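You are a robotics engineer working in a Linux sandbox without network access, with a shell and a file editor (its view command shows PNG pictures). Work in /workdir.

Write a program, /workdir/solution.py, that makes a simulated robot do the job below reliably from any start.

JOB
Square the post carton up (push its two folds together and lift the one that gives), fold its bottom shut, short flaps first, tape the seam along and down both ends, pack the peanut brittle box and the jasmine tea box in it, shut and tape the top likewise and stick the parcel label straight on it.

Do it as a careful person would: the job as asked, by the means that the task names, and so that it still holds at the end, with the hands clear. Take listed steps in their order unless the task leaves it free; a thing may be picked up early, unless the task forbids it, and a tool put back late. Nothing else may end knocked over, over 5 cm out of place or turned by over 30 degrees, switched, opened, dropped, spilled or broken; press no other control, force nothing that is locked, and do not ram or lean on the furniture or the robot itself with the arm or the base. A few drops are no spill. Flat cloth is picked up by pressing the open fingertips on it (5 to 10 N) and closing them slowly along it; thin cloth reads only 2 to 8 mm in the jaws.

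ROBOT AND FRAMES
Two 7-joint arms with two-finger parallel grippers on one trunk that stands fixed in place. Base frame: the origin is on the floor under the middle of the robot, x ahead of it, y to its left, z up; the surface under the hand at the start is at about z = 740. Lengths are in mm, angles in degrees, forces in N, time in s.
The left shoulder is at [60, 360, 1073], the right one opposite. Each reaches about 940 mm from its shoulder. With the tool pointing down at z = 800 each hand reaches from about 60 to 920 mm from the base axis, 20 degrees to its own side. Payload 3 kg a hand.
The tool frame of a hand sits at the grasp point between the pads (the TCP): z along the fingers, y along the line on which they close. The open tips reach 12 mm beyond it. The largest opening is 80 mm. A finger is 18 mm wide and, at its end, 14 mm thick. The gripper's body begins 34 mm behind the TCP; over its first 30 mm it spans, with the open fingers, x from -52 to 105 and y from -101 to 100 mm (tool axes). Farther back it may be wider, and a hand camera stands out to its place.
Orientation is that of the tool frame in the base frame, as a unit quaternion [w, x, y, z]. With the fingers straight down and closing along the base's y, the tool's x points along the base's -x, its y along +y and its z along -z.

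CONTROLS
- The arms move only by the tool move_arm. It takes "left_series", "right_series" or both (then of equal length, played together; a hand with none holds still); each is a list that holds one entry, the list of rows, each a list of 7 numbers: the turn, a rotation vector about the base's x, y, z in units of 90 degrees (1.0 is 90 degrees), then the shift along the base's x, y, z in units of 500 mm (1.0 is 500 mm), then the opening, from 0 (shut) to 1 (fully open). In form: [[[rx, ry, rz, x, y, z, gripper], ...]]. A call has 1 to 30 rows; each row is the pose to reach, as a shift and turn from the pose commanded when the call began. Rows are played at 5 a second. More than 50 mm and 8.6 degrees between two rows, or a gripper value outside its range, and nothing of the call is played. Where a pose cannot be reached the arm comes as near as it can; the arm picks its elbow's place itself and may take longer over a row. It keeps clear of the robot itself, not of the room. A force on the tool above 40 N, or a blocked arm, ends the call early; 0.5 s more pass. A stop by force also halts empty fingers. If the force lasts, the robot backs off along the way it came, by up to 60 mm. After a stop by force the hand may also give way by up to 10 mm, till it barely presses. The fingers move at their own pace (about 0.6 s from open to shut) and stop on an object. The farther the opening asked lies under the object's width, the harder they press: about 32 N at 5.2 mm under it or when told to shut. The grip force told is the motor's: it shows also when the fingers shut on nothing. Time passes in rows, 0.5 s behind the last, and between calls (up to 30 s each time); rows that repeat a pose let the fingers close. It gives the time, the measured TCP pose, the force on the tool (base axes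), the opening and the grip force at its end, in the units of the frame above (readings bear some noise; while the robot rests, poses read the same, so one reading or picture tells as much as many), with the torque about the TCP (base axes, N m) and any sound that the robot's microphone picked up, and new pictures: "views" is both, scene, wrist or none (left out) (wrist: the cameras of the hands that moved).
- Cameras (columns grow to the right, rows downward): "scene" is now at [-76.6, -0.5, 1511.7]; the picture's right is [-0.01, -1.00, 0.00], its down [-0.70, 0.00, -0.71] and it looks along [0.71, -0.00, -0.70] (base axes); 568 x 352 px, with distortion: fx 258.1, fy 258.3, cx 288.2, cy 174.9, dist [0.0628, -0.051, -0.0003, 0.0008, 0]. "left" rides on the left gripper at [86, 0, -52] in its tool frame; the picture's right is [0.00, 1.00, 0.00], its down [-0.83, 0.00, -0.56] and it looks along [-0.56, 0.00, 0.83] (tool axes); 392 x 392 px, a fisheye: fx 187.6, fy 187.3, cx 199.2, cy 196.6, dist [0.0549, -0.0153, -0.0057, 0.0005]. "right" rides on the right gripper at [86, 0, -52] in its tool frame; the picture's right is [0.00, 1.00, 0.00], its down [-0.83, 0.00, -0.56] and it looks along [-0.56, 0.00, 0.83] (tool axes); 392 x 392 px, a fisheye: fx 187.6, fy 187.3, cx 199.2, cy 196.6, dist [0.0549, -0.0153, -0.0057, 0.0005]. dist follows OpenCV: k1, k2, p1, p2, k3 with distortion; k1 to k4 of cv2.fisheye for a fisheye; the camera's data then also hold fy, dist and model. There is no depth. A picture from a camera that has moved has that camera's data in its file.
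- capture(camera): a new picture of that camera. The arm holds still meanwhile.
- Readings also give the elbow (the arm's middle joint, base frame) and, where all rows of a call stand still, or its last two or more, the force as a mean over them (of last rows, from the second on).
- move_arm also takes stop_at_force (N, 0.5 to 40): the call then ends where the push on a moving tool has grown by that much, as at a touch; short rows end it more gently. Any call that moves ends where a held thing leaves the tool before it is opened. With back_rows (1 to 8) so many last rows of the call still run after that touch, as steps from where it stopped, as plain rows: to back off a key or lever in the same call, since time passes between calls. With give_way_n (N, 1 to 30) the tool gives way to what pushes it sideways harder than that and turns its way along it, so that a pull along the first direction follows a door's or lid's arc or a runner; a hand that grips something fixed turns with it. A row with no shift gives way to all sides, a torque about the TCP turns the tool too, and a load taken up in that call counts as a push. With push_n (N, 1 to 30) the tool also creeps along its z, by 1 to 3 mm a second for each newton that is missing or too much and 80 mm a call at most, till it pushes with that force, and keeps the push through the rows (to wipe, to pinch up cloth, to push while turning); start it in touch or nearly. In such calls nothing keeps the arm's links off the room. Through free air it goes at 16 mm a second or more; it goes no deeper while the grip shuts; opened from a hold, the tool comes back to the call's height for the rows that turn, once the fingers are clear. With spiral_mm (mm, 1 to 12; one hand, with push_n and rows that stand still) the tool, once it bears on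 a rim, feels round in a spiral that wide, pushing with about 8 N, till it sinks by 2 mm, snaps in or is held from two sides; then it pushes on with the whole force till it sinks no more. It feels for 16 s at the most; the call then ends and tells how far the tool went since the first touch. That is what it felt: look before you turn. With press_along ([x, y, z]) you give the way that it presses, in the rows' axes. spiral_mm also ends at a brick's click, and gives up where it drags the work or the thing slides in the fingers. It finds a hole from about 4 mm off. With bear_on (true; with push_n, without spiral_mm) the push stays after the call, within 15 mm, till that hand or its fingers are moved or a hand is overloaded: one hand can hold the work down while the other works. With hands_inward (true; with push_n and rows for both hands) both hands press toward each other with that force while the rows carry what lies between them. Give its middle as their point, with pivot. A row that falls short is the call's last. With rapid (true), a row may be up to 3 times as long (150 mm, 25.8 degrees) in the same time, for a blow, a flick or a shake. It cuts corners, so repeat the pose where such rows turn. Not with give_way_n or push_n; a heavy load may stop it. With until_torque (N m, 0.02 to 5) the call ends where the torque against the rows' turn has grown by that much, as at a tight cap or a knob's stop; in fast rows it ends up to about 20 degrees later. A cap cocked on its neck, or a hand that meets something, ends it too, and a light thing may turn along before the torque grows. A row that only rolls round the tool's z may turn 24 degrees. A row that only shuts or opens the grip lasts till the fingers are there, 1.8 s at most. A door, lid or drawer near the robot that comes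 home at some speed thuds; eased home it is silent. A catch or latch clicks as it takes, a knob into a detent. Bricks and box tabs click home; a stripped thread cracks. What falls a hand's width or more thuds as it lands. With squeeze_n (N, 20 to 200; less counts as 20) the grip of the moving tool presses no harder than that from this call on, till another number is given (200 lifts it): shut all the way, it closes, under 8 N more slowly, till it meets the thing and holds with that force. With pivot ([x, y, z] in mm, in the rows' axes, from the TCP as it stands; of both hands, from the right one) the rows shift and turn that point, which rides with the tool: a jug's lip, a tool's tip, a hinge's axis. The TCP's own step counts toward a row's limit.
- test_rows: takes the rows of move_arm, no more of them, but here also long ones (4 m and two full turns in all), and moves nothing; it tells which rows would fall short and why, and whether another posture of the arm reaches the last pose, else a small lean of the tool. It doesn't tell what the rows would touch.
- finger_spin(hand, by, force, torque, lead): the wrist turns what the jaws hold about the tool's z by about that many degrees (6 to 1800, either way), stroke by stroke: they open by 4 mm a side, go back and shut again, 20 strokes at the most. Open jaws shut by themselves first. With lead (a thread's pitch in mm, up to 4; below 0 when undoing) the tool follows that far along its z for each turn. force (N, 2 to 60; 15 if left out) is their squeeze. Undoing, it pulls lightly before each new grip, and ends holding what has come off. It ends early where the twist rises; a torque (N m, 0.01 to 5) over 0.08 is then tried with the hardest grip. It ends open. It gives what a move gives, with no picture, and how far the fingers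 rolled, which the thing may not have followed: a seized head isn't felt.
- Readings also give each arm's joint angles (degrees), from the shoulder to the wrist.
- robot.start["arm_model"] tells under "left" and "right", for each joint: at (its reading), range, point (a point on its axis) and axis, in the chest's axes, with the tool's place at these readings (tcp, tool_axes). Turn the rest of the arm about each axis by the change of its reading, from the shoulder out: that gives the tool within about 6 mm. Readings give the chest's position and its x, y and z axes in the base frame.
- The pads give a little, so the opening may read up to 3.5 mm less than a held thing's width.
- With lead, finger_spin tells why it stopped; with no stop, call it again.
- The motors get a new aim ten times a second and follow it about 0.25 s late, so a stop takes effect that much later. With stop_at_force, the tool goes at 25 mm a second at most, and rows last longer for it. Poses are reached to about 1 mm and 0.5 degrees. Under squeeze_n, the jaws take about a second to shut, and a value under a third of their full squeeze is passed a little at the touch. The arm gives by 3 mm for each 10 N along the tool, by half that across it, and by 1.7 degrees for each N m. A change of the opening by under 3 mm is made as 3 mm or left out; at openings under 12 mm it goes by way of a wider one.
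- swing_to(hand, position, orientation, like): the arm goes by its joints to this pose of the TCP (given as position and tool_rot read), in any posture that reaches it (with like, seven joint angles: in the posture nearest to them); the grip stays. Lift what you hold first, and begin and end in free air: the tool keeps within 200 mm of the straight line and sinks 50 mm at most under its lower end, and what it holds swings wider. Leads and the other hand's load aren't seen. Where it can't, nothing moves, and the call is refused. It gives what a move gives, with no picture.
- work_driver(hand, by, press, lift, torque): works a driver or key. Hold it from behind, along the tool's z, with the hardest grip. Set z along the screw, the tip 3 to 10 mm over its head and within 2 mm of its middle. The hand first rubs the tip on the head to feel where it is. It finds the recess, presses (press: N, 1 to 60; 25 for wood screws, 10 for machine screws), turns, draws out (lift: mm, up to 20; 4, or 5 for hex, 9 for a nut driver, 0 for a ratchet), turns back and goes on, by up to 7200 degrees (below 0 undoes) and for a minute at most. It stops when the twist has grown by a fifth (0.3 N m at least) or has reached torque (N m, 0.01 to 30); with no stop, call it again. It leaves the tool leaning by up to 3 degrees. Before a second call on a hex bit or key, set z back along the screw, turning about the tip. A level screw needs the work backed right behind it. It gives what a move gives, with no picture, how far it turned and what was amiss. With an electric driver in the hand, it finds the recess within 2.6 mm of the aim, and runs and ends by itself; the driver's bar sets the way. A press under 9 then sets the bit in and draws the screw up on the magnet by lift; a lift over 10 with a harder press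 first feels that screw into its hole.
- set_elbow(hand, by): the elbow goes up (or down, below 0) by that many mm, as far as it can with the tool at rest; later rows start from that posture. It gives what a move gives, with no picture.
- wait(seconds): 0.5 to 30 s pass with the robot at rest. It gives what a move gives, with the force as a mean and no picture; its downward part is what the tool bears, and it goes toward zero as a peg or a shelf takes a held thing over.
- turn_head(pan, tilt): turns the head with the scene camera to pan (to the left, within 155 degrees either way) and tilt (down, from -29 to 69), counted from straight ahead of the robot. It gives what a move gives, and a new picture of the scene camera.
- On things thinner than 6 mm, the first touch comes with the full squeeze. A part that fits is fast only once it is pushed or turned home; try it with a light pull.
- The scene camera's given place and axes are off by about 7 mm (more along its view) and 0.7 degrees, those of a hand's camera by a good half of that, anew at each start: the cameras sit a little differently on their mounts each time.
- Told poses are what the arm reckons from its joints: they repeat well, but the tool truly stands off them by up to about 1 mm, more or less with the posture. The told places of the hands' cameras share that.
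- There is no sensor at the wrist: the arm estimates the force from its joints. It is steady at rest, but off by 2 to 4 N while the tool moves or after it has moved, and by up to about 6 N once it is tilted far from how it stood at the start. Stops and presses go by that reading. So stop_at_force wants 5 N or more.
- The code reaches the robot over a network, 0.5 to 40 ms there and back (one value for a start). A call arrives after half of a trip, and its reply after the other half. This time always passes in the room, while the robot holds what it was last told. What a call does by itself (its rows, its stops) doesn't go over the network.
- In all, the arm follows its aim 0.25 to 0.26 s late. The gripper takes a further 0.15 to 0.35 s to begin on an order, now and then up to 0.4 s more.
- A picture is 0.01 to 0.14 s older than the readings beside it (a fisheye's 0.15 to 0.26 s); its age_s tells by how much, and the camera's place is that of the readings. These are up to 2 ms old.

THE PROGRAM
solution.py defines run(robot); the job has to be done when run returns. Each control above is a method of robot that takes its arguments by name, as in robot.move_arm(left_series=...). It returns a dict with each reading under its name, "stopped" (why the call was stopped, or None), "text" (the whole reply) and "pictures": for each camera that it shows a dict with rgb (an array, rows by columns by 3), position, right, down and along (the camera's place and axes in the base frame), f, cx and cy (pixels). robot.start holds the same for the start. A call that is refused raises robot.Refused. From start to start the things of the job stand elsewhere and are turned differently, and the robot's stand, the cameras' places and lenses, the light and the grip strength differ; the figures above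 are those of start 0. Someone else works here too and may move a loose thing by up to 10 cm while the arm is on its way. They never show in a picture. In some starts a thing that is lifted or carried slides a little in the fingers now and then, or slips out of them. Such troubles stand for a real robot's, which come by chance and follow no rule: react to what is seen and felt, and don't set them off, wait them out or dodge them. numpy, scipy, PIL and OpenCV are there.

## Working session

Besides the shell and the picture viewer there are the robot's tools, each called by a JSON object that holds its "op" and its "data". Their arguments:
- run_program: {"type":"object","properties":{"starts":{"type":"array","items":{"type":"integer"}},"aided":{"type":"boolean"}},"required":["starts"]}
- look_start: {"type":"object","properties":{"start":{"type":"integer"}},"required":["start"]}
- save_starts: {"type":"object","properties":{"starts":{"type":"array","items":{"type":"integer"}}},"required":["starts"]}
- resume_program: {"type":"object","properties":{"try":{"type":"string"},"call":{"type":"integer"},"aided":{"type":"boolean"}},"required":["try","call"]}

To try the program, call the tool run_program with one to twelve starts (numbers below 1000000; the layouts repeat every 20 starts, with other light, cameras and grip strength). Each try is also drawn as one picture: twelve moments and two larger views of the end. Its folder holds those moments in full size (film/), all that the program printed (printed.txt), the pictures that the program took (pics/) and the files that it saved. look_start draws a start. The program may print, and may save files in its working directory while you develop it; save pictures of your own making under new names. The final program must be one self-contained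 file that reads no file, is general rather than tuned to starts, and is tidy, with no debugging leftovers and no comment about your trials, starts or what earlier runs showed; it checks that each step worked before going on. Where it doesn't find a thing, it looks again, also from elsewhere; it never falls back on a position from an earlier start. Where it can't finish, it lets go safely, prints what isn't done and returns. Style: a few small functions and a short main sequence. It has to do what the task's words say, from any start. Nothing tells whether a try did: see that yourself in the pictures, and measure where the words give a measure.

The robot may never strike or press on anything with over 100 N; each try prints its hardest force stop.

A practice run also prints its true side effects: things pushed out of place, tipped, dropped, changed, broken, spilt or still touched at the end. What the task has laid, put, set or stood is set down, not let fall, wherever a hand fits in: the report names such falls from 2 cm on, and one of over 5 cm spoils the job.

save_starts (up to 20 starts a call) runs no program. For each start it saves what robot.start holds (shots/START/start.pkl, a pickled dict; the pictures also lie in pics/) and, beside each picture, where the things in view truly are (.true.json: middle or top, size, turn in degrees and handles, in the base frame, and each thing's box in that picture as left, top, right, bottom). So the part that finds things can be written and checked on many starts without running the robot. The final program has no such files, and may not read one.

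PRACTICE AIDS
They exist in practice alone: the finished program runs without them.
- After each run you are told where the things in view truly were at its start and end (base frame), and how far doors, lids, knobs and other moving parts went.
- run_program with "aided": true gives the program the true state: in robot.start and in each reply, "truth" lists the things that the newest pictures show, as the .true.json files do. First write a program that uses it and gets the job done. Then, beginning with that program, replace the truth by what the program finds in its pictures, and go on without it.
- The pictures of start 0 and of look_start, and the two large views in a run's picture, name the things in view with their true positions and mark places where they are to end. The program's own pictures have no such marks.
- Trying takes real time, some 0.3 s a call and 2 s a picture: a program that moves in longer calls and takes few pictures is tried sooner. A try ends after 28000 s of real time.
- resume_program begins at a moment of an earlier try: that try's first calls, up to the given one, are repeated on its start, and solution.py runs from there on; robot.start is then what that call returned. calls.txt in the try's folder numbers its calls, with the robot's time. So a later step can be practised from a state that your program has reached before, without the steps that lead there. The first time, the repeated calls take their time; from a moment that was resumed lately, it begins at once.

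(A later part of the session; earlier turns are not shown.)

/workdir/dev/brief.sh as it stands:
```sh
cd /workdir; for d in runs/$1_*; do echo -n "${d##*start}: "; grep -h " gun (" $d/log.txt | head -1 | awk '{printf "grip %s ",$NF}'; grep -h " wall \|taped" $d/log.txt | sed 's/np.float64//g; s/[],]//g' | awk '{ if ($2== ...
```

{"op": "run_program", "data": {"starts": [260,261,262,263,264,265,266,267,268,269,270,271], "aided": true}}

```text
start 260: the program ran to its end; ended at 1229 s after 626 calls; force stops 0; side effects: none; picture: runs/147_start260/film.png
truly, at the start (base frame, mm): post carton middle [706.0, -93.0, 742.0], turned -101.0 degrees; peanut brittle box middle [680.0, 133.0, 758.0], turned 58.0 degrees; post carton inside top [662.0, -85.0, 818.0], turned -101.0 degrees; jasmine tea box middle [794.0, 287.0, 760.0], turned 18.0 degrees; parcel label middle [789.0, 157.0, 815.0], turned -81.0 degrees; post carton back bottom flap middle [591.0, -224.0, 751.0], turned to 0.0 degrees (shut 90.0, open 0.0); post carton back wall middle [678.0, -240.0, 751.0], turned to 178.0 degrees (shut 90.0, open 0.0); post carton front bottom flap middle [618.0, -76.0, 742.0], turned to 0.0 degrees (shut 90.0, open 0.0); post carton left bottom flap middle [629.0, -43.0, 748.0], turned to 0.0 degrees (shut 90.0, open 0.0); post carton back top flap middle [766.0, -256.0, 751.0], turned to 0.0 degrees (shut 90.0, open 0.0); label feeder middle [815.0, 161.0, 777.0], turned -81.0 degrees; post carton left wall middle [712.0, -58.0, 748.0], turned to 2.0 degrees (shut 90.0, open 0.0); post carton front top flap middle [793.0, -109.0, 742.0], turned to 0.0 degrees (shut 90.0, open 0.0); post carton left top flap middle [796.0, -74.0, 748.0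], turned to 0.0 degrees (shut 90.0, open 0.0); red tape gun middle [716.0, -524.0, 769.0], turned 5.0 degrees; leaflet middle [951.0, -163.0, 873.0], turned -102.0 degrees
truly, at the end (base frame, mm): post carton middle [621.0, -314.0, 792.0], turned -172.0 degrees; parcel label middle [609.0, -210.0, 845.0], turned -82.0 degrees; post carton right top flap middle [537.0, -247.0, 839.0], turned to 89.8 degrees (shut 90.0, open 0.0)
truly, parts that move: post carton back bottom flap turns from 90 (shut) to 0 (open) degrees: 0 at the start, -2.1 to 90.3 on the way, 90 at the end; post carton back wall turns from 90 (shut) to 0 (open) degrees: 178 at the start, 47 to 178 on the way, 90.2 at the end; post carton front bottom flap turns from 90 (shut) to 0 (open) degrees: 0 at the start, -0.9 to 90.3 on the way, 90 at the end; post carton left bottom flap turns from 90 (shut) to 0 (open) degrees: 0 at the start, 0 to 120.4 on the way, 89.7 at the end; post carton back top flap turns from 90 (shut) to 0 (open) degrees: 0 at the start, -61.3 to 90.3 on the way, 90.1 at the end; post carton left wall turns from 90 (shut) to 0 (open) degrees: 2 at the start, 2 to 133 on the way, 89.8 at the end; post carton front top flap turns from 90 (shut) to 0 (open) degrees: 0 at the start, -61.9 to 90.3 on the way, 90.1 at the end; post carton left top flap turns from 90 (shut) to 0 (open) degrees: 0 at the start, -0.1 to 122.3 on the way, 89.8 at the end
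#487 Backing off: stopped in row 4 (right hand): the held thing left the tool; the commanded pose is now the measured one
#626 DONE 1228.9

start 261: the program ran to its end; ended at 1140 s after 568 calls; force stops 1, the hardest at 40 N; side effects: none; picture: runs/147_start261/film.png
truly, at the start (base frame, mm): post carton middle [507.0, -301.0, 742.0], turned -95.0 degrees; peanut brittle box middle [493.0, -20.0, 758.0], turned -157.0 degrees; post carton inside top [463.0, -297.0, 818.0], turned -95.0 degrees; jasmine tea box middle [443.0, 147.0, 760.0], turned -24.0 degrees; parcel label middle [639.0, 0.0, 815.0], turned -73.0 degrees; post carton back bottom flap middle [407.0, -443.0, 751.0], turned to 0.0 degrees (shut 90.0, open 0.0); post carton front bottom flap middle [419.0, -294.0, 742.0], turned to 0.0 degrees (shut 90.0, open 0.0); post carton back wall middle [495.0, -450.0, 751.0], turned to 178.0 degrees (shut 90.0, open 0.0); post carton left bottom flap middle [426.0, -259.0, 748.0], turned to 0.0 degrees (shut 90.0, open 0.0); post carton left wall middle [510.0, -266.0, 748.0], turned to 2.0 degrees (shut 90.0, open 0.0); post carton back top flap middle [584.0, -458.0, 751.0], turned to 0.0 degrees (shut 90.0, open 0.0); post carton front top flap middle [596.0, -308.0, 742.0], turned to 0.0 degrees (shut 90.0, open 0.0); post carton left top flap middle [595.0, -273.0, 748.0], turned to 0.0 degrees (shut 90.0, open 0.0); label feeder middle [664.0, 8.0, 777.0], turned -73.0 degrees; red tape gun middle [641.0, -651.0, 769.0], turned -6.0 degrees; leaflet middle [825.0, -314.0, 873.0], turned -109.0 degrees
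truly, at the end (base frame, mm): post carton middle [566.0, -305.0, 792.0], turned -168.0 degrees; parcel label middle [547.0, -201.0, 845.0], turned -77.0 degrees; post carton right top flap middle [478.0, -245.0, 839.0], turned to 89.9 degrees (shut 90.0, open 0.0); post carton front top flap middle [559.0, -268.0, 843.0], turned to 90.2 degrees (shut 90.0, open 0.0)
truly, parts that move: post carton back bottom flap turns from 90 (shut) to 0 (open) degrees: 0 at the start, -2.1 to 90.3 on the way, 90 at the end; post carton front bottom flap turns from 90 (shut) to 0 (open) degrees: 0 at the start, -1.5 to 90.3 on the way, 90 at the end; post carton back wall turns from 90 (shut) to 0 (open) degrees: 178 at the start, 46.6 to 178 on the way, 90.2 at the end; post carton left bottom flap turns from 90 (shut) to 0 (open) degrees: 0 at the start, 0 to 120.9 on the way, 89.7 at the end; post carton left wall turns from 90 (shut) to 0 (open) degrees: 2 at the start, 2 to 133.4 on the way, 89.8 at the end; post carton back top flap turns from 90 (shut) to 0 (open) degrees: 0 at the start, -60.5 to 90.3 on the way, 90.2 at the end; post carton front top flap turns from 90 (shut) to 0 (open) degrees: 0 at the start, -62 to 90.3 on the way, 90.2 at the end; post carton left top flap turns from 90 (shut) to 0 (open) degrees: 0 at the start, 0 to 124.7 on the way, 89.9 at the end
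#568 DONE 1139.9

start 262: the program ran to its end; ended at 1102 s after 555 calls; force stops 0; side effects: none; picture: runs/147_start262/film.png
truly, at the start (base frame, mm): peanut brittle box middle [471.0, -29.0, 758.0], turned 86.0 degrees; post carton inside top [547.0, -225.0, 818.0], turned -90.0 degrees; jasmine tea box middle [509.0, 124.0, 760.0], turned -20.0 degrees; parcel label middle [667.0, 30.0, 815.0], turned -90.0 degrees; post carton front bottom flap middle [503.0, -225.0, 742.0], turned to 0.0 degrees (shut 90.0, open 0.0); post carton left bottom flap middle [507.0, -190.0, 748.0], turned to 0.0 degrees (shut 90.0, open 0.0); post carton back bottom flap middle [503.0, -375.0, 751.0], turned to 0.0 degrees (shut 90.0, open 0.0); post carton left wall middle [592.0, -190.0, 748.0], turned to 2.0 degrees (shut 90.0, open 0.0); post carton back wall middle [592.0, -375.0, 751.0], turned to 178.0 degrees (shut 90.0, open 0.0); post carton left top flap middle [677.0, -190.0, 748.0], turned to 0.0 degrees (shut 90.0, open 0.0); post carton front top flap middle [681.0, -225.0, 742.0], turned to 0.0 degrees (shut 90.0, open 0.0); post carton back top flap middle [681.0, -375.0, 751.0], turned to 0.0 degrees (shut 90.0, open 0.0); label feeder middle [693.0, 30.0, 777.0], turned -90.0 degrees
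truly, at the end (base frame, mm): post carton middle [615.0, -319.0, 792.0], turned -173.0 degrees; parcel label middle [605.0, -212.0, 845.0], turned -83.0 degrees; red tape gun middle [603.0, -638.0, 769.0], turned 10.0 degrees; post carton right top flap middle [532.0, -252.0, 839.0], turned to 89.9 degrees (shut 90.0, open 0.0)
truly, parts that move: post carton front bottom flap turns from 90 (shut) to 0 (open) degrees: 0 at the start, -1.5 to 90.3 on the way, 90 at the end; post carton left bottom flap turns from 90 (shut) to 0 (open) degrees: 0 at the start, 0 to 119.7 on the way, 89.7 at the end; post carton back bottom flap turns from 90 (shut) to 0 (open) degrees: 0 at the start, -2.1 to 90.3 on the way, 90 at the end; post carton left wall turns from 90 (shut) to 0 (open) degrees: 2 at the start, 2 to 132.8 on the way, 89.8 at the end; post carton back wall turns from 90 (shut) to 0 (open) degrees: 178 at the start, 47.2 to 178 on the way, 90.2 at the end; post carton left top flap turns from 90 (shut) to 0 (open) degrees: 0 at the start, -0.2 to 122.7 on the way, 89.9 at the end; post carton front top flap turns from 90 (shut) to 0 (open) degrees: 0 at the start, -62.2 to 90.3 on the way, 90.2 at the end; post carton back top flap turns from 90 (shut) to 0 (open) degrees: 0 at the start, -60.9 to 90.3 on the way, 90.2 at the end
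#555 DONE 1101.7

start 263: the program ran to its end; ended at 1159 s after 577 calls; force stops 0; side effects: none; picture: runs/147_start263/film.png
truly, at the start (base frame, mm): post carton middle [612.0, -150.0, 742.0], turned -78.0 degrees; peanut brittle box middle [528.0, 64.0, 758.0], turned -20.0 degrees; post carton inside top [568.0, -160.0, 818.0], turned -78.0 degrees; jasmine tea box middle [608.0, 281.0, 760.0], turned -131.0 degrees; parcel label middle [679.0, 101.0, 815.0], turned -113.0 degrees; label feeder middle [703.0, 91.0, 777.0], turned -113.0 degrees; post carton back wall middle [644.0, -297.0, 751.0], turned to 178.0 degrees (shut 90.0, open 0.0); post carton back bottom flap middle [557.0, -316.0, 751.0], turned to 0.0 degrees (shut 90.0, open 0.0); post carton back top flap middle [730.0, -278.0, 751.0], turned to 0.0 degrees (shut 90.0, open 0.0); post carton front bottom flap middle [525.0, -169.0, 742.0], turned to 0.0 degrees (shut 90.0, open 0.0); post carton left wall middle [604.0, -116.0, 748.0], turned to 2.0 degrees (shut 90.0, open 0.0); post carton left bottom flap middle [521.0, -134.0, 748.0], turned to 0.0 degrees (shut 90.0, open 0.0); post carton front top flap middle [699.0, -131.0, 742.0], turned to 0.0 degrees (shut 90.0, open 0.0); post carton left top flap middle [687.0, -98.0, 748.0], turned to 0.0 degrees (shut 90.0, open 0.0); leaflet middle [953.0, -247.0, 873.0], turned -90.0 degrees; red tape gun middle [640.0, -573.0, 769.0], turned 0.0 degrees
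truly, at the end (base frame, mm): post carton middle [615.0, -315.0, 792.0], turned -173.0 degrees; post carton inside top [606.0, -239.0, 748.0], turned -173.0 degrees; parcel label middle [603.0, -213.0, 845.0], turned -83.0 degrees; post carton right top flap middle [532.0, -248.0, 839.0], turned to 89.8 degrees (shut 90.0, open 0.0)
truly, parts that move: post carton back wall turns from 90 (shut) to 0 (open) degrees: 178 at the start, 46.8 to 178 on the way, 90.2 at the end; post carton back bottom flap turns from 90 (shut) to 0 (open) degrees: 0 at the start, -2.1 to 90.3 on the way, 90 at the end; post carton back top flap turns from 90 (shut) to 0 (open) degrees: 0 at the start, -61.7 to 90.3 on the way, 90.1 at the end; post carton front bottom flap turns from 90 (shut) to 0 (open) degrees: 0 at the start, -1.5 to 90.3 on the way, 90 at the end; post carton left wall turns from 90 (shut) to 0 (open) degrees: 2 at the start, 2 to 133.2 on the way, 89.8 at the end; post carton left bottom flap turns from 90 (shut) to 0 (open) degrees: 0 at the start, 0 to 119 on the way, 89.7 at the end; post carton front top flap turns from 90 (shut) to 0 (open) degrees: 0 at the start, -62.2 to 90.3 on the way, 90.2 at the end; post carton left top flap turns from 90 (shut) to 0 (open) degrees: 0 at the start, -0.2 to 124.5 on the way, 89.8 at the end
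#312 Backing off: stopped in row 9 (left hand): the held thing left the tool; the commanded pose is now the measured one
#577 DONE 1158.9

start 264: the program ran to its end; ended at 1110 s after 551 calls; force stops 0; side effects: none; picture: runs/147_start264/film.png
truly, at the start (base frame, mm): post carton middle [548.0, -118.0, 742.0], turned -86.0 degrees; peanut brittle box middle [530.0, 106.0, 758.0], turned -19.0 degrees; post carton inside top [503.0, -121.0, 818.0], turned -86.0 degrees; jasmine tea box middle [497.0, 265.0, 760.0], turned 174.0 degrees; parcel label middle [657.0, 145.0, 815.0], turned -103.0 degrees; label feeder middle [682.0, 139.0, 777.0], turned -103.0 degrees; post carton back wall middle [557.0, -267.0, 751.0], turned to 178.0 degrees (shut 90.0, open 0.0); post carton back bottom flap middle [468.0, -273.0, 751.0], turned to 0.0 degrees (shut 90.0, open 0.0); post carton back top flap middle [646.0, -262.0, 751.0], turned to 0.0 degrees (shut 90.0, open 0.0); post carton front bottom flap middle [459.0, -123.0, 742.0], turned to 0.0 degrees (shut 90.0, open 0.0); post carton left wall middle [546.0, -83.0, 748.0], turned to 2.0 degrees (shut 90.0, open 0.0); post carton front top flap middle [636.0, -112.0, 742.0], turned to 0.0 degrees (shut 90.0, open 0.0); post carton left top flap middle [630.0, -78.0, 748.0], turned to 0.0 degrees (shut 90.0, open 0.0); red tape gun middle [537.0, -517.0, 769.0], turned 21.0 degrees; post carton left bottom flap middle [461.0, -88.0, 748.0], turned to 0.0 degrees (shut 90.0, open 0.0); leaflet middle [906.0, -163.0, 873.0], turned -88.0 degrees
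truly, at the end (base frame, mm): post carton middle [611.0, -313.0, 792.0], turned -174.0 degrees; parcel label middle [601.0, -209.0, 845.0], turned -84.0 degrees; red tape gun middle [538.0, -518.0, 769.0], turned 21.0 degrees; post carton right top flap middle [530.0, -245.0, 839.0], turned to 89.8 degrees (shut 90.0, open 0.0)
truly, parts that move: post carton back wall turns from 90 (shut) to 0 (open) degrees: 178 at the start, 47.2 to 178 on the way, 90.2 at the end; post carton back bottom flap turns from 90 (shut) to 0 (open) degrees: 0 at the start, -2.2 to 90.3 on the way, 90 at the end; post carton back top flap turns from 90 (shut) to 0 (open) degrees: 0 at the start, -61.4 to 90.3 on the way, 90.1 at the end; post carton front bottom flap turns from 90 (shut) to 0 (open) degrees: 0 at the start, -1.5 to 90.3 on the way, 90 at the end; post carton left wall turns from 90 (shut) to 0 (open) degrees: 2 at the start, 2 to 132.8 on the way, 89.8 at the end; post carton front top flap turns from 90 (shut) to 0 (open) degrees: 0 at the start, -62.8 to 90.3 on the way, 90.2 at the end; post carton left top flap turns from 90 (shut) to 0 (open) degrees: 0 at the start, 0 to 123.7 on the way, 89.8 at the end; post carton left bottom flap turns from 90 (shut) to 0 (open) degrees: 0 at the start, 0 to 121.5 on the way, 89.7 at the end
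#551 DONE 1110.1

start 265: the program ran to its end; ended at 1119 s after 570 calls; force stops 0; side effects: none; picture: runs/147_start265/film.png
truly, at the start (base frame, mm): peanut brittle box middle [559.0, 74.0, 758.0], turned 162.0 degrees; post carton inside top [613.0, -98.0, 818.0], turned -98.0 degrees; jasmine tea box middle [543.0, 230.0, 760.0], turned -156.0 degrees; parcel label middle [752.0, 164.0, 815.0], turned -112.0 degrees; post carton back bottom flap middle [549.0, -241.0, 751.0], turned to 0.0 degrees (shut 90.0, open 0.0); post carton back wall middle [638.0, -253.0, 751.0], turned to 178.0 degrees (shut 90.0, open 0.0); post carton front bottom flap middle [569.0, -92.0, 742.0], turned to 0.0 degrees (shut 90.0, open 0.0); post carton left bottom flap middle [578.0, -58.0, 748.0], turned to 0.0 degrees (shut 90.0, open 0.0); post carton left wall middle [662.0, -69.0, 748.0], turned to 2.0 degrees (shut 90.0, open 0.0); post carton back top flap middle [726.0, -264.0, 751.0], turned to 0.0 degrees (shut 90.0, open 0.0); post carton left top flap middle [746.0, -81.0, 748.0], turned to 0.0 degrees (shut 90.0, open 0.0); label feeder middle [776.0, 154.0, 777.0], turned -112.0 degrees
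truly, at the end (base frame, mm): post carton middle [614.0, -311.0, 792.0], turned -173.0 degrees; parcel label middle [600.0, -209.0, 845.0], turned -83.0 degrees; post carton right top flap middle [532.0, -244.0, 839.0], turned to 89.8 degrees (shut 90.0, open 0.0)
truly, parts that move: post carton back bottom flap turns from 90 (shut) to 0 (open) degrees: 0 at the start, -2.1 to 90.3 on the way, 90 at the end; post carton back wall turns from 90 (shut) to 0 (open) degrees: 178 at the start, 46.8 to 178 on the way, 90.2 at the end; post carton front bottom flap turns from 90 (shut) to 0 (open) degrees: 0 at the start, -1.5 to 90.3 on the way, 90 at the end; post carton left bottom flap turns from 90 (shut) to 0 (open) degrees: 0 at the start, 0 to 122.2 on the way, 89.7 at the end; post carton left wall turns from 90 (shut) to 0 (open) degrees: 2 at the start, 2 to 133.2 on the way, 89.8 at the end; post carton back top flap turns from 90 (shut) to 0 (open) degrees: 0 at the start, -61.2 to 90.3 on the way, 90.1 at the end; post carton left top flap turns from 90 (shut) to 0 (open) degrees: 0 at the start, 0 to 122.5 on the way, 89.8 at the end; post carton front top flap turns from 90 (shut) to 0 (open) degrees: 0 at the start, -62.4 to 90.3 on the way, 90.1 at the end
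#570 DONE 1118.6

start 266: the program ran to its end; ended at 684 s after 389 calls; force stops 0; side effects: none; picture: runs/147_start266/film.png
truly, at the start (base frame, mm): post carton middle [653.0, -251.0, 742.0], turned -78.0 degrees; peanut brittle box middle [489.0, -53.0, 758.0], turned -86.0 degrees; post carton inside top [609.0, -260.0, 818.0], turned -78.0 degrees; jasmine tea box middle [535.0, 158.0, 760.0], turned -99.0 degrees; parcel label middle [639.0, 20.0, 815.0], turned -89.0 degrees; post carton front bottom flap middle [566.0, -269.0, 742.0], turned to 0.0 degrees (shut 90.0, open 0.0); post carton left bottom flap middle [563.0, -234.0, 748.0], turned to 0.0 degrees (shut 90.0, open 0.0); post carton back bottom flap middle [597.0, -416.0, 751.0], turned to 0.0 degrees (shut 90.0, open 0.0); label feeder middle [665.0, 21.0, 777.0], turned -89.0 degrees; post carton left wall middle [646.0, -217.0, 748.0], turned to 2.0 degrees (shut 90.0, open 0.0); post carton back wall middle [684.0, -398.0, 751.0], turned to 178.0 degrees (shut 90.0, open 0.0); post carton left top flap middle [729.0, -199.0, 748.0], turned to 0.0 degrees (shut 90.0, open 0.0); post carton front top flap middle [740.0, -233.0, 742.0], turned to 0.0 degrees (shut 90.0, open 0.0); post carton back top flap middle [771.0, -380.0, 751.0], turned to 0.0 degrees (shut 90.0, open 0.0); red tape gun middle [701.0, -674.0, 769.0], turned 29.0 degrees
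truly, at the end (base frame, mm): post carton middle [602.0, -315.0, 866.0], turned 3.0 degrees; peanut brittle box middle [651.0, 174.0, 758.0], turned -85.0 degrees; post carton inside top [598.0, -238.0, 911.0], turned 3.0 degrees; jasmine tea box middle [535.0, 158.0, 760.0], turned -99.0 degrees; parcel label middle [639.0, 20.0, 815.0], turned -89.0 degrees; post carton front bottom flap middle [601.0, -284.0, 940.0], turned to 52.5 degrees (shut 90.0, open 0.0); post carton left bottom flap middle [524.0, -242.0, 915.0], turned to 87.2 degrees (shut 90.0, open 0.0); post carton left wall middle [486.0, -244.0, 866.0], turned to 89.9 degrees (shut 90.0, open 0.0)
truly, parts that move: post carton front bottom flap turns from 90 (shut) to 0 (open) degrees: 0 at the start, -1.5 to 90.3 on the way, 52.5 at the end; post carton left bottom flap turns from 90 (shut) to 0 (open) degrees: 0 at the start, 0 to 121.1 on the way, 87.2 at the end; post carton back bottom flap turns from 90 (shut) to 0 (open) degrees: 0 at the start, -2.1 to 90.3 on the way, 52.5 at the end; post carton left wall turns from 90 (shut) to 0 (open) degrees: 2 at the start, 2 to 133.2 on the way, 89.9 at the end; post carton back wall turns from 90 (shut) to 0 (open) degrees: 178 at the start, 46.8 to 178 on the way, 90.1 at the end; post carton left top flap turns from 90 (shut) to 0 (open) degrees: 0 at the start, 0 to 0 on the way, 0 at the end; post carton front top flap turns from 90 (shut) to 0 (open) degrees: 0 at the start, -0.1 to 3.3 on the way, 1.1 at the end; post carton back top flap turns from 90 (shut) to 0 (open) degrees: 0 at the start, -1.5 to 2.3 on the way, 0.8 at the end
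#194 Backing off: stopped in row 7 (right hand): the held thing left the tool; the commanded pose is now the measured one
#228 Backing off: the gun is not to be seen
#257 Backing off: the gun is not to be seen
#286 Backing off: the gun is not to be seen
#320 Backing off: the right hand touched nothing
#351 Backing off: the gun is not to be seen
#385 Backing off: the right hand touched nothing
#389 NOT DONE shut and tape the bottom

start 267: the program ran to its end; ended at 1162 s after 595 calls; force stops 0; side effects: none; picture: runs/147_start267/film.png
truly, at the start (base frame, mm): post carton middle [584.0, -109.0, 742.0], turned -74.0 degrees; peanut brittle box middle [597.0, 151.0, 758.0], turned -131.0 degrees; post carton inside top [541.0, -121.0, 818.0], turned -74.0 degrees; jasmine tea box middle [573.0, 309.0, 760.0], turned 90.0 degrees; parcel label middle [772.0, 175.0, 815.0], turned -118.0 degrees; post carton back bottom flap middle [539.0, -277.0, 751.0], turned to 0.0 degrees (shut 90.0, open 0.0); post carton back wall middle [624.0, -253.0, 751.0], turned to 178.0 degrees (shut 90.0, open 0.0); post carton front bottom flap middle [499.0, -133.0, 742.0], turned to 0.0 degrees (shut 90.0, open 0.0); post carton left bottom flap middle [493.0, -98.0, 748.0], turned to 0.0 degrees (shut 90.0, open 0.0); post carton left wall middle [575.0, -75.0, 748.0], turned to 2.0 degrees (shut 90.0, open 0.0); post carton back top flap middle [710.0, -230.0, 751.0], turned to 0.0 degrees (shut 90.0, open 0.0); post carton front top flap middle [670.0, -85.0, 742.0], turned to 0.0 degrees (shut 90.0, open 0.0); post carton left top flap middle [657.0, -52.0, 748.0], turned to 0.0 degrees (shut 90.0, open 0.0); label feeder middle [795.0,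 163.0, 777.0], turned -118.0 degrees; red tape gun middle [705.0, -451.0, 769.0], turned 7.0 degrees
truly, at the end (base frame, mm): post carton middle [615.0, -316.0, 792.0], turned -174.0 degrees; parcel label middle [599.0, -213.0, 845.0], turned -84.0 degrees; post carton right top flap middle [533.0, -247.0, 839.0], turned to 89.8 degrees (shut 90.0, open 0.0)
truly, parts that move: post carton back bottom flap turns from 90 (shut) to 0 (open) degrees: 0 at the start, -2.1 to 90.3 on the way, 90 at the end; post carton back wall turns from 90 (shut) to 0 (open) degrees: 178 at the start, 47.2 to 178 on the way, 90.2 at the end; post carton front bottom flap turns from 90 (shut) to 0 (open) degrees: 0 at the start, -1.5 to 90.3 on the way, 90 at the end; post carton left bottom flap turns from 90 (shut) to 0 (open) degrees: 0 at the start, 0 to 121.5 on the way, 89.7 at the end; post carton left wall turns from 90 (shut) to 0 (open) degrees: 2 at the start, 2 to 132.8 on the way, 89.8 at the end; post carton back top flap turns from 90 (shut) to 0 (open) degrees: 0 at the start, -59.2 to 90.3 on the way, 90.1 at the end; post carton front top flap turns from 90 (shut) to 0 (open) degrees: 0 at the start, -62.9 to 90.3 on the way, 90.1 at the end; post carton left top flap turns from 90 (shut) to 0 (open) degrees: 0 at the start, 0 to 122.1 on the way, 89.8 at the end
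#595 DONE 1162.3

start 268: the program ran to its end; ended at 1125 s after 556 calls; force stops 0; side effects: none; picture: runs/147_start268/film.png
truly, at the start (base frame, mm): post carton middle [569.0, -179.0, 742.0], turned -102.0 degrees; peanut brittle box middle [481.0, 60.0, 758.0], turned -27.0 degrees; post carton inside top [526.0, -170.0, 818.0], turned -102.0 degrees; jasmine tea box middle [609.0, 204.0, 760.0], turned -36.0 degrees; parcel label middle [742.0, 23.0, 815.0], turned -89.0 degrees; post carton back bottom flap middle [451.0, -307.0, 751.0], turned to 0.0 degrees (shut 90.0, open 0.0); post carton back wall middle [538.0, -325.0, 751.0], turned to 178.0 degrees (shut 90.0, open 0.0); post carton front bottom flap middle [483.0, -160.0, 742.0], turned to 0.0 degrees (shut 90.0, open 0.0); post carton left bottom flap middle [494.0, -127.0, 748.0], turned to 0.0 degrees (shut 90.0, open 0.0); post carton left wall middle [577.0, -144.0, 748.0], turned to 2.0 degrees (shut 90.0, open 0.0); post carton back top flap middle [625.0, -344.0, 751.0], turned to 0.0 degrees (shut 90.0, open 0.0); post carton front top flap middle [656.0, -197.0, 742.0], turned to 0.0 degrees (shut 90.0, open 0.0); label feeder middle [768.0, 23.0, 777.0], turned -89.0 degrees; post carton left top flap middle [660.0, -162.0, 748.0], turned to 0.0 degrees (shut 90.0, open 0.0)
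truly, at the end (base frame, mm): post carton middle [602.0, -315.0, 792.0], turned -173.0 degrees; parcel label middle [590.0, -209.0, 845.0], turned -83.0 degrees; post carton right top flap middle [520.0, -247.0, 839.0], turned to 89.8 degrees (shut 90.0, open 0.0)
truly, parts that move: post carton back bottom flap turns from 90 (shut) to 0 (open) degrees: 0 at the start, -2.1 to 90.3 on the way, 90 at the end; post carton back wall turns from 90 (shut) to 0 (open) degrees: 178 at the start, 46.7 to 178 on the way, 90.3 at the end; post carton front bottom flap turns from 90 (shut) to 0 (open) degrees: 0 at the start, -1.5 to 90.3 on the way, 90 at the end; post carton left bottom flap turns from 90 (shut) to 0 (open) degrees: 0 at the start, 0 to 121.4 on the way, 89.7 at the end; post carton left wall turns from 90 (shut) to 0 (open) degrees: 2 at the start, 2 to 133.3 on the way, 89.7 at the end; post carton back top flap turns from 90 (shut) to 0 (open) degrees: 0 at the start, -61.5 to 90.3 on the way, 90.1 at the end; post carton front top flap turns from 90 (shut) to 0 (open) degrees: 0 at the start, -62.9 to 90.3 on the way, 90.1 at the end; post carton left top flap turns from 90 (shut) to 0 (open) degrees: 0 at the start, 0 to 125 on the way, 89.8 at the end
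#556 DONE 1125.4

start 269: the program ran to its end; ended at 1135 s after 578 calls; force stops 0; side effects: none; picture: runs/147_start269/film.png
truly, at the start (base frame, mm): post carton middle [569.0, -109.0, 742.0], turned -100.0 degrees; peanut brittle box middle [418.0, 150.0, 758.0], turned 177.0 degrees; post carton inside top [525.0, -101.0, 818.0], turned -100.0 degrees; jasmine tea box middle [502.0, 292.0, 760.0], turned -157.0 degrees; parcel label middle [584.0, 135.0, 815.0], turned -94.0 degrees; post carton back bottom flap middle [455.0, -241.0, 751.0], turned to 0.0 degrees (shut 90.0, open 0.0); post carton back wall middle [542.0, -256.0, 751.0], turned to 178.0 degrees (shut 90.0, open 0.0); post carton back top flap middle [630.0, -272.0, 751.0], turned to 0.0 degrees (shut 90.0, open 0.0); post carton front bottom flap middle [482.0, -93.0, 742.0], turned to 0.0 degrees (shut 90.0, open 0.0); post carton left bottom flap middle [492.0, -59.0, 748.0], turned to 0.0 degrees (shut 90.0, open 0.0); label feeder middle [609.0, 134.0, 777.0], turned -94.0 degrees; red tape gun middle [499.0, -435.0, 769.0], turned -6.0 degrees; post carton left wall middle [575.0, -74.0, 748.0], turned to 2.0 degrees (shut 90.0, open 0.0); post carton front top flap middle [656.0, -125.0, 742.0], turned to 0.0 degrees (shut 90.0, open 0.0); post carton left top flap middle [659.0, -90.0, 748.0], turned to 0.0 degrees (shut 90.0, open 0.0); leaflet middle [824.0, -150.0, 873.0], turned -92.0 degrees
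truly, at the end (base frame, mm): post carton middle [559.0, -289.0, 792.0], turned -167.0 degrees; parcel label middle [538.0, -186.0, 845.0], turned -77.0 degrees; red tape gun middle [499.0, -437.0, 769.0], turned -7.0 degrees; post carton right top flap middle [470.0, -230.0, 839.0], turned to 89.9 degrees (shut 90.0, open 0.0); post carton front top flap middle [550.0, -252.0, 843.0], turned to 90.2 degrees (shut 90.0, open 0.0)
truly, parts that move: post carton back bottom flap turns from 90 (shut) to 0 (open) degrees: 0 at the start, -2.1 to 90.3 on the way, 90 at the end; post carton back wall turns from 90 (shut) to 0 (open) degrees: 178 at the start, 46.9 to 178 on the way, 90.1 at the end; post carton back top flap turns from 90 (shut) to 0 (open) degrees: 0 at the start, -61.1 to 90.3 on the way, 90.2 at the end; post carton front bottom flap turns from 90 (shut) to 0 (open) degrees: 0 at the start, -1.5 to 90.3 on the way, 90 at the end; post carton left bottom flap turns from 90 (shut) to 0 (open) degrees: 0 at the start, 0 to 121 on the way, 89.7 at the end; post carton left wall turns from 90 (shut) to 0 (open) degrees: 2 at the start, 2 to 133.1 on the way, 89.9 at the end; post carton front top flap turns from 90 (shut) to 0 (open) degrees: 0 at the start, -62.4 to 90.3 on the way, 90.2 at the end; post carton left top flap turns from 90 (shut) to 0 (open) degrees: 0 at the start, -0.2 to 122.5 on the way, 89.9 at the end
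#578 DONE 1134.6

start 270: the program ran to its end; ended at 1125 s after 566 calls; force stops 0; side effects: none; picture: runs/147_start270/film.png
truly, at the start (base frame, mm): post carton middle [528.0, -133.0, 742.0], turned -62.0 degrees; peanut brittle box middle [540.0, 50.0, 758.0], turned 6.0 degrees; post carton inside top [489.0, -154.0, 818.0], turned -62.0 degrees; jasmine tea box middle [542.0, 150.0, 760.0], turned 55.0 degrees; parcel label middle [688.0, 23.0, 815.0], turned -94.0 degrees; post carton back bottom flap middle [521.0, -307.0, 751.0], turned to 0.0 degrees (shut 90.0, open 0.0); post carton back wall middle [599.0, -264.0, 751.0], turned to 178.0 degrees (shut 90.0, open 0.0); label feeder middle [713.0, 21.0, 777.0], turned -94.0 degrees; post carton left top flap middle [586.0, -61.0, 748.0], turned to 0.0 degrees (shut 90.0, open 0.0); post carton front bottom flap middle [450.0, -175.0, 742.0], turned to 0.0 degrees (shut 90.0, open 0.0); post carton left bottom flap middle [437.0, -142.0, 748.0], turned to 0.0 degrees (shut 90.0, open 0.0); post carton back top flap middle [678.0, -222.0, 751.0], turned to 0.0 degrees (shut 90.0, open 0.0); post carton left wall middle [511.0, -102.0, 748.0], turned to 2.0 degrees (shut 90.0, open 0.0); post carton front top flap middle [606.0, -90.0, 742.0], turned to 0.0 degrees (shut 90.0, open 0.0); red tape gun middle [613.0, -559.0, 769.0], turned 0.0 degrees
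truly, at the end (base frame, mm): post carton middle [610.0, -310.0, 792.0], turned -173.0 degrees; parcel label middle [598.0, -203.0, 845.0], turned -83.0 degrees; red tape gun middle [616.0, -560.0, 769.0], turned 0.0 degrees; post carton right top flap middle [528.0, -242.0, 839.0], turned to 89.8 degrees (shut 90.0, open 0.0)
truly, parts that move: post carton back bottom flap turns from 90 (shut) to 0 (open) degrees: 0 at the start, -2.1 to 90.3 on the way, 90 at the end; post carton back wall turns from 90 (shut) to 0 (open) degrees: 178 at the start, 47 to 178 on the way, 90.2 at the end; post carton left top flap turns from 90 (shut) to 0 (open) degrees: 0 at the start, -0.1 to 124 on the way, 89.8 at the end; post carton front bottom flap turns from 90 (shut) to 0 (open) degrees: 0 at the start, -1.5 to 90.3 on the way, 90 at the end; post carton left bottom flap turns from 90 (shut) to 0 (open) degrees: 0 at the start, 0 to 120.8 on the way, 89.7 at the end; post carton back top flap turns from 90 (shut) to 0 (open) degrees: 0 at the start, -61.8 to 90.3 on the way, 90.1 at the end; post carton left wall turns from 90 (shut) to 0 (open) degrees: 2 at the start, 2 to 133 on the way, 89.8 at the end; post carton front top flap turns from 90 (shut) to 0 (open) degrees: 0 at the start, -62 to 90.3 on the way, 90.1 at the end
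#566 DONE 1125.0

start 271: the program ran to its end; ended at 1150 s after 583 calls; force stops 0; side effects: none; picture: runs/147_start271/film.png
truly, at the start (base frame, mm): post carton middle [680.0, -215.0, 742.0], turned -108.0 degrees; peanut brittle box middle [585.0, -10.0, 758.0], turned 75.0 degrees; post carton inside top [637.0, -201.0, 818.0], turned -108.0 degrees; jasmine tea box middle [627.0, 165.0, 760.0], turned -163.0 degrees; parcel label middle [783.0, 34.0, 815.0], turned -75.0 degrees; post carton back bottom flap middle [548.0, -330.0, 751.0], turned to 0.0 degrees (shut 90.0, open 0.0); label feeder middle [808.0, 41.0, 777.0], turned -75.0 degrees; post carton back wall middle [633.0, -357.0, 751.0], turned to 178.0 degrees (shut 90.0, open 0.0); post carton front bottom flap middle [595.0, -187.0, 742.0], turned to 0.0 degrees (shut 90.0, open 0.0); post carton left bottom flap middle [610.0, -155.0, 748.0], turned to 0.0 degrees (shut 90.0, open 0.0); post carton left wall middle [691.0, -182.0, 748.0], turned to 2.0 degrees (shut 90.0, open 0.0); post carton back top flap middle [717.0, -385.0, 751.0], turned to 0.0 degrees (shut 90.0, open 0.0); post carton front top flap middle [764.0, -243.0, 742.0], turned to 0.0 degrees (shut 90.0, open 0.0)
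truly, at the end (base frame, mm): post carton middle [626.0, -312.0, 792.0], turned -174.0 degrees; parcel label middle [617.0, -207.0, 845.0], turned -84.0 degrees
truly, parts that move: post carton back bottom flap turns from 90 (shut) to 0 (open) degrees: 0 at the start, -2.1 to 90.3 on the way, 90 at the end; post carton back wall turns from 90 (shut) to 0 (open) degrees: 178 at the start, 47 to 178 on the way, 90.2 at the end; post carton front bottom flap turns from 90 (shut) to 0 (open) degrees: 0 at the start, -1.5 to 90.3 on the way, 90 at the end; post carton left bottom flap turns from 90 (shut) to 0 (open) degrees: 0 at the start, 0 to 120.8 on the way, 89.7 at the end; post carton left wall turns from 90 (shut) to 0 (open) degrees: 2 at the start, 2 to 133 on the way, 89.8 at the end; post carton back top flap turns from 90 (shut) to 0 (open) degrees: 0 at the start, -61.1 to 90.3 on the way, 90.1 at the end; post carton front top flap turns from 90 (shut) to 0 (open) degrees: 0 at the start, -61.9 to 90.3 on the way, 90.1 at the end; post carton right bottom flap turns from 90 (shut) to 0 (open) degrees: -0 at the start, -0 to 118.8 on the way, 89.7 at the end
#285 Backing off: stopped in row 10 (left hand): the held thing left the tool; the commanded pose is now the measured one
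#583 DONE 1150.4
```

```bash
cd /workdir; sh dev/brief.sh 147; grep -c fallen runs/147_*/log.txt; sed -n '/STEP 5/,$p' runs/147_start266/log.txt | sed "s/np.float64//g" | cut -c1-200 | tail -40; sed -n '190,232p' runs/147_start266/joints.txt | cut -c1-220
```

```text
260: grip 38.5 w-125 t2.00 t1.77 w-126 t1.53 t1.63 ((2.1), (28.0), (0.4)) 
261: grip 44.0 w-125 t1.84 t1.46 w-125 t1.70 t1.51 ((2.5), (29.6), (0.8)) stop@544 
262: grip 43.0 w-126 t1.82 t1.73 w-126 t1.65 t1.62 ((4.3), (29.5), (0.2)) 
263: grip 41.8 w-125 t1.85 t1.56 w-126 t1.78 t1.62 ((1.6), (26.6), (-0.7)) 
264: grip 34.9 w-127 t1.66 t1.63 w-125 t1.67 t1.49 ((-0.2), (28.8), (0.0)) 
265: grip 29.4 w-125 t1.93 t1.66 w-125 t1.54 t1.69 ((-2.1), (26.8), (-0.2)) 
266: grip 26.9 
267: grip 29.1 w-128 t1.99 t1.61 w-125 t1.59 t1.61 ((-3.3), (28.2), (0.0)) 
268: grip 23.6 w-126 t1.44 t1.41 w-127 t1.46 t1.41 ((0.6), (29.1), (0.3)) 
269: grip 33.1 w-127 t1.99 t1.56 w-124 t1.81 t1.58 ((2.1), (28.2), (0.4)) 
270: grip 26.5 w-125 t1.81 t1.62 w-126 t1.74 t1.50 ((0.9), (31.3), (0.3)) 
271: grip 28.3 w-126 t2.02 t1.62 w-127 t2.00 t1.90 ((2.8), (28.4), (-0.0)) 
runs/147_start260/log.txt:1
runs/147_start261/log.txt:0
runs/147_start262/log.txt:0
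runs/147_start263/log.txt:0
runs/147_start264/log.txt:0
runs/147_start265/log.txt:0
runs/147_start266/log.txt:6
runs/147_start267/log.txt:0
runs/147_start268/log.txt:0
runs/147_start269/log.txt:0
runs/147_start270/log.txt:0
runs/147_start271/log.txt:0
#115 STEP 5 shut and tape the bottom
#119   see red fish [ 702.4 -672.9   28.6] 0.95 [ 701. -674.   29.]
#124   see card fish [ 596.  -238.1    7.5   83.5    0.6   -0.7   -0.1   -0.5] 0.98 [[589.0, -241.0, 7.0], 0, 0, 0, 0]
#131   see card fish [ 591.5 -237.1    5.7   86.9   -0.    -1.4   50.    -0.4] 1.00 [[589.0, -238.0, 5.0], 0, -2, 48, 0]
#138   see card fish [ 594.4 -239.7    5.1   87.3    0.8   -2.2   49.9   56.2] 0.99 [[592.0, -241.0, 5.0], 0, -1, 48, 47]
#145   see card fish [ 594.8 -239.5    5.2   87.3    0.2   -1.9   69.7   54.5] 1.00 [[593.0, -241.0, 5.0], 0, -1, 65, 47]
#152   see card fish [ 594.1 -240.     5.1   87.4    0.6   -1.9   69.3   67.2] 1.00 [[592.0, -241.0, 5.0], 0, -1, 65, 65]
#154   see card fish [ 594.1 -240.3    5.    87.5    0.2   -1.7   70.4   67.3] 1.00 [[592.0, -241.0, 5.0], 0, -1, 65, 65]
#167   see card fish [ 599.2 -238.4    4.2   87.8   41.1   -0.7   94.2   97.2] 0.98 [[597.0, -238.0, 4.0], 44, -1, 84, 89]
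#174   see card fish [ 597.3 -237.     3.8   89.5   37.8   42.9   96.4   96.7] 0.99 [[598.0, -238.0, 4.0], 38, 44, 87, 86]
#182   see card fish [ 597.2 -237.6    3.7   89.6   90.    90.    90.    89.9] 1.00 [[598.0, -238.0, 3.0], 90, 90, 90, 90]
#186   see red fish [ 701.1 -673.1   28.8] 0.95 [ 701. -674.   29.]
#192 gun (array([-33.6,  17.7,   0.4]), 89) 22.0 26.9
#194 Backing off: stopped in row 7 (right hand): the held thing left the tool; the commanded pose is now the measured one
#205   see red fish [ 491.1 -876.1 -180. ] 0.00 
#228 fallen [ 879.1 -194.2  830.1] [-97.3 -13.6 -18.4] [ 13.3 -99.1   2.9] 2.644010826724023
#228 Backing off: the gun is not to be seen
#234   see red fish [ 491.1 -876.1 -180. ] 0.00 
#257 fallen [ 989.7 -221.4  772.6] [ 69.5   2.2 -71.9] [43.1 78.8 44.1] 2.6735766124867952
#257 Backing off: the gun is not to be seen
#263   see red fish [ 491.1 -876.1 -180. ] 0.00 
#286 fallen [ 874.6 -193.7  831.3] [-99.3 -11.7  -2.7] [ 11.5 -99.    8.3] 2.509715103324695
#286 Backing off: the gun is not to be seen
#292   see red fish [ 491.1 -876.1 -180. ] 0.00 
#315 fallen [ 878.5 -192.3  825.1] [-99.1 -10.1  -8.7] [  9.1 -99.   10.4] 2.46199977599361
#315 ease [(-206.70720116450696), (-206.70720116450696)] -0.9907430453662932
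#315 drag [ 848.7 -228.4  815.6] 0.17078181683473304 -12.799659683648883
#320 Backing off: the right hand touched nothing
#328   see red fish [ 491.1 -876.1 -180. ] 0.00 
#351 fallen [ 876.4 -194.1  831.2] [-99.3 -11.8  -1.7] [ 11.7 -99.2   4.8] 2.515866631196144
#351 Backing off: the gun is not to be seen
#357   see red fish [ 491.1 -876.1 -180. ] 0.00 
#380 fallen [ 876.7 -193.2  830.7] [-99.2 -11.4  -5.2] [ 11.1 -99.2   5.5] 2.3978744729803307
#380 ease [(-206.29461906291272), (-206.29461906291272)] -0.9971020332104218
#380 drag [ 847.1 -229.3  820.7] 1.9772133242029213 -11.09992225488702
#385 Backing off: the right hand touched nothing
#389 NOT DONE shut and tape the bottom
233 move_arm L [2, -43, 2, 150, 2, 73, 3] [380, 329, 1120] F[1, 0, 2] w39.7 R [-27, 32, -2, 82, 1, 66, -58] [680, -704, 1009] F[0, 0, 0] w49.6  
235 move_arm L [2, -43, 2, 150, 2, 73, 3] [380, 329, 1120] F[1, 0, 2] w39.7 R [-27, 31, -2, 80, 1, 68, -58] [680, -704, 1029] F[0, 0, -1] w49.6  
236 move_arm L [2, -43, 2, 150, 2, 73, 3] [380, 329, 1120] F[1, 0, 2] w39.7 R [-27, 31, -2, 80, 1, 68, -58] [679, -703, 1030] F[0, 0, 0] w79.8  
237 swing_to L [2, -43, 2, 150, 2, 73, 3] [379, 329, 1120] F[1, -1, 0] w39.7 R [-6, -23, 3, 136, 22, 69, 78] [480, -320, 1120] F[0, 2, -2] w79.8  
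238 move_arm L [2, -43, 2, 150, 2, 73, 3] [380, 329, 1120] F[1, -1, 0] w39.7 R [-6, -23, 3, 136, 22, 69, 78] [480, -319, 1119] F[0, 1, -2] w79.8  
240 swing_to L [2, -43, 2, 150, 2, 73, 3] [379, 330, 1120] F[0, -1, 0] w39.7 R [-42, 0, 1, 109, 15, 83, 45] [480, -659, 1119] F[0, 1, -2] w79.8  
241 move_arm L [2, -43, 2, 150, 2, 73, 3] [380, 329, 1120] F[0, -1, 0] w39.7 R [-42, 0, 1, 109, 15, 83, 45] [479, -661, 1120] F[0, 1, -2] w79.8  
243 swing_to L [2, -43, 2, 150, 2, 73, 3] [380, 330, 1119] F[0, 0, 1] w39.7 R [-8, 15, 7, 92, 18, 73, 83] [699, -321, 1120] F[0, 1, -1] w79.8  
244 move_arm L [2, -43, 2, 150, 2, 73, 3] [380, 330, 1119] F[0, 0, 1] w39.7 R [-8, 15, 7, 92, 19, 73, 82] [699, -319, 1119] F[0, 1, -1] w79.8  
246 swing_to L [2, -43, 2, 150, 2, 73, 3] [380, 329, 1120] F[0, 0, 1] w39.7 R [-42, 30, 17, 70, 9, 90, 62] [669, -644, 1120] F[0, 0, -2] w79.8  
247 move_arm L [2, -43, 2, 150, 2, 73, 3] [380, 329, 1120] F[0, 0, 1] w39.7 R [-42, 30, 17, 69, 9, 90, 62] [668, -646, 1120] F[0, 1, -2] w79.8  
249 swing_to L [2, -43, 2, 150, 2, 73, 3] [380, 330, 1120] F[0, -1, 1] w39.7 R [-11, -14, 18, 128, 27, 65, 85] [530, -228, 1120] F[0, 0, -2] w79.8  
250 move_arm L [2, -43, 2, 150, 2, 73, 3] [380, 330, 1120] F[0, -1, 1] w39.7 R [-11, -14, 18, 128, 27, 65, 85] [530, -228, 1120] F[0, 0, -3] w79.8  
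252 move_arm L [2, -43, 2, 150, 2, 73, 3] [380, 329, 1120] F[0, 0, 0] w39.7 R [-20, -11, 4, 124, 21, 73, 67] [529, -429, 1120] F[0, 1, -2] w79.8  
254 move_arm L [2, -43, 2, 150, 2, 73, 3] [380, 330, 1120] F[0, -1, 0] w39.7 R [-4, 26, 13, 77, 14, 74, 94] [749, -228, 1119] F[-1, 1, -1] w79.8  
256 move_arm L [2, -43, 2, 150, 2, 73, 3] [380, 330, 1120] F[1, 0, 0] w39.7 R [-17, 28, 8, 72, 15, 83, 78] [749, -428, 1119] F[0, 1, -1] w79.8  
258 wait L [2, -43, 2, 150, 2, 73, 3] [380, 330, 1120] F[1, 0, 0] w39.7 R [-17, 28, 8, 72, 15, 83, 78] [749, -428, 1119] F[0, 1, -2] w79.8  
259 swing_to L [2, -43, 2, 150, 2, 73, 3] [380, 329, 1120] F[1, 1, 1] w39.7 R [-30, -32, -1, 142, 0, 69, -31] [379, -559, 1120] F[0, 0, 0] w79.8  
260 move_arm L [2, -43, 2, 150, 2, 73, 3] [380, 330, 1120] F[1, 1, 1] w39.7 R [-30, -32, -1, 143, 0, 69, -31] [379, -559, 1119] F[0, 0, 0] w49.6  
261 swing_to L [2, -43, 2, 150, 2, 73, 3] [380, 330, 1120] F[1, 1, 1] w39.7 R [-27, 32, -2, 81, 1, 66, -58] [680, -703, 1009] F[0, 0, 0] w49.6  
262 move_arm L [2, -43, 2, 150, 2, 73, 3] [380, 330, 1120] F[1, 1, 1] w39.7 R [-27, 31, -2, 82, 1, 65, -58] [680, -704, 1009] F[0, 1, 0] w49.6  
264 move_arm L [2, -43, 2, 150, 2, 73, 3] [380, 329, 1120] F[2, 1, 1] w39.7 R [-27, 30, -2, 80, 1, 67, -58] [680, -704, 1029] F[0, 0, 0] w49.6  
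265 move_arm L [2, -43, 2, 150, 2, 73, 3] [380, 330, 1120] F[1, 1, 1] w39.7 R [-27, 30, -2, 80, 1, 68, -58] [680, -704, 1030] F[0, 0, 0] w79.8  
266 swing_to L [2, -43, 2, 150, 2, 73, 3] [380, 330, 1120] F[1, 0, 0] w39.7 R [-6, -24, 3, 136, 22, 69, 78] [479, -320, 1120] F[1, 0, -2] w79.8  
267 move_arm L [2, -43, 2, 150, 2, 73, 3] [380, 330, 1120] F[1, 0, 0] w39.7 R [-6, -23, 3, 136, 23, 70, 77] [480, -320, 1120] F[0, 1, -2] w79.8  
269 swing_to L [2, -43, 2, 150, 2, 73, 3] [380, 329, 1120] F[1, 0, 0] w39.7 R [-43, 0, 2, 109, 14, 84, 45] [479, -660, 1120] F[0, 1, -1] w79.8  
270 move_arm L [2, -43, 2, 150, 2, 73, 3] [380, 330, 1120] F[1, 0, 0] w39.7 R [-43, 0, 2, 109, 14, 83, 45] [480, -659, 1120] F[0, 1, -1] w79.8  
272 swing_to L [2, -43, 2, 150, 2, 73, 3] [380, 329, 1120] F[1, 0, 1] w39.7 R [-8, 15, 7, 92, 18, 73, 83] [700, -319, 1120] F[0, 0, -1] w79.8  
273 move_arm L [2, -43, 2, 150, 2, 73, 3] [380, 330, 1119] F[1, 0, 1] w39.7 R [-8, 15, 7, 92, 19, 73, 83] [700, -320, 1120] F[0, 0, -2] w79.8  
275 swing_to L [2, -43, 2, 150, 2, 73, 3] [380, 330, 1119] F[0, 0, 0] w39.7 R [-43, 30, 18, 69, 8, 90, 62] [669, -644, 1120] F[0, 1, -1] w79.8  
276 move_arm L [2, -43, 2, 150, 2, 73, 3] [380, 330, 1119] F[0, 0, 0] w39.7 R [-43, 30, 18, 69, 8, 90, 63] [668, -646, 1120] F[0, 1, -1] w79.8  
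278 swing_to L [2, -43, 2, 150, 2, 73, 3] [380, 330, 1119] F[0, 0, 1] w39.7 R [-10, -14, 18, 128, 26, 65, 86] [529, -227, 1120] F[0, 1, -2] w79.8  
279 move_arm L [2, -43, 2, 150, 2, 73, 3] [380, 330, 1119] F[0, 0, 0] w39.7 R [-10, -14, 18, 128, 26, 65, 85] [530, -227, 1120] F[1, 1, -2] w79.8  
281 move_arm L [2, -43, 2, 150, 2, 73, 3] [380, 330, 1119] F[1, 0, 1] w39.7 R [-19, -11, 3, 124, 20, 74, 67] [530, -428, 1119] F[0, 1, -3] w79.8  
283 move_arm L [2, -43, 2, 150, 2, 73, 3] [380, 329, 1119] F[2, 0, 0] w39.7 R [-4, 26, 13, 77, 14, 74, 93] [750, -228, 1119] F[0, 1, -2] w79.8  
285 move_arm L [2, -43, 2, 150, 2, 73, 3] [380, 329, 1119] F[1, 0, 2] w39.7 R [-16, 28, 7, 72, 16, 83, 77] [749, -428, 1120] F[0, 1, -1] w79.8  
287 wait L [2, -43, 2, 150, 2, 73, 3] [380, 329, 1119] F[1, 0, 2] w39.7 R [-16, 28, 7, 72, 16, 83, 77] [749, -428, 1120] F[0, 1, -1] w79.8  
288 swing_to L [2, -43, 2, 150, 2, 73, 3] [380, 329, 1119] F[0, 0, 2] w39.7 R [-29, -32, -1, 142, 0, 69, -31] [380, -560, 1120] F[0, 1, 0] w79.8  
289 move_arm L [2, -43, 2, 150, 2, 73, 3] [380, 329, 1119] F[0, 0, 2] w39.7 R [-30, -32, -1, 142, 0, 69, -31] [380, -560, 1120] F[0, 0, 0] w49.6  
290 swing_to L [2, -43, 2, 150, 2, 73, 3] [380, 329, 1119] F[0, 0, 1] w39.7 R [-29, 32, 0, 82, 0, 66, -57] [680, -703, 1008] F[0, 0, 0] w49.6  
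291 move_arm L [2, -43, 2, 150, 2, 73, 3] [380, 329, 1119] F[0, 0, 1] w39.7 R [-29, 32, 0, 82, 0, 66, -58] [680, -704, 1009] F[0, 1, 0] w49.6  
293 move_arm L [2, -43, 2, 150, 2, 73, 3] [380, 329, 1119] F[0, -1, 2] w39.7 R [-29, 31, 0, 80, 0, 68, -58] [679, -704, 1029] F[0, 0, -1] w49.6  
294 move_arm L [2, -43, 2, 150, 2, 73, 3] [380, 329, 1119] F[0, -1, 2] w39.7 R [-29, 31, 0, 80, 0, 68, -58] [679, -703, 1030] F[-1, 0, 0] w79.8  
```

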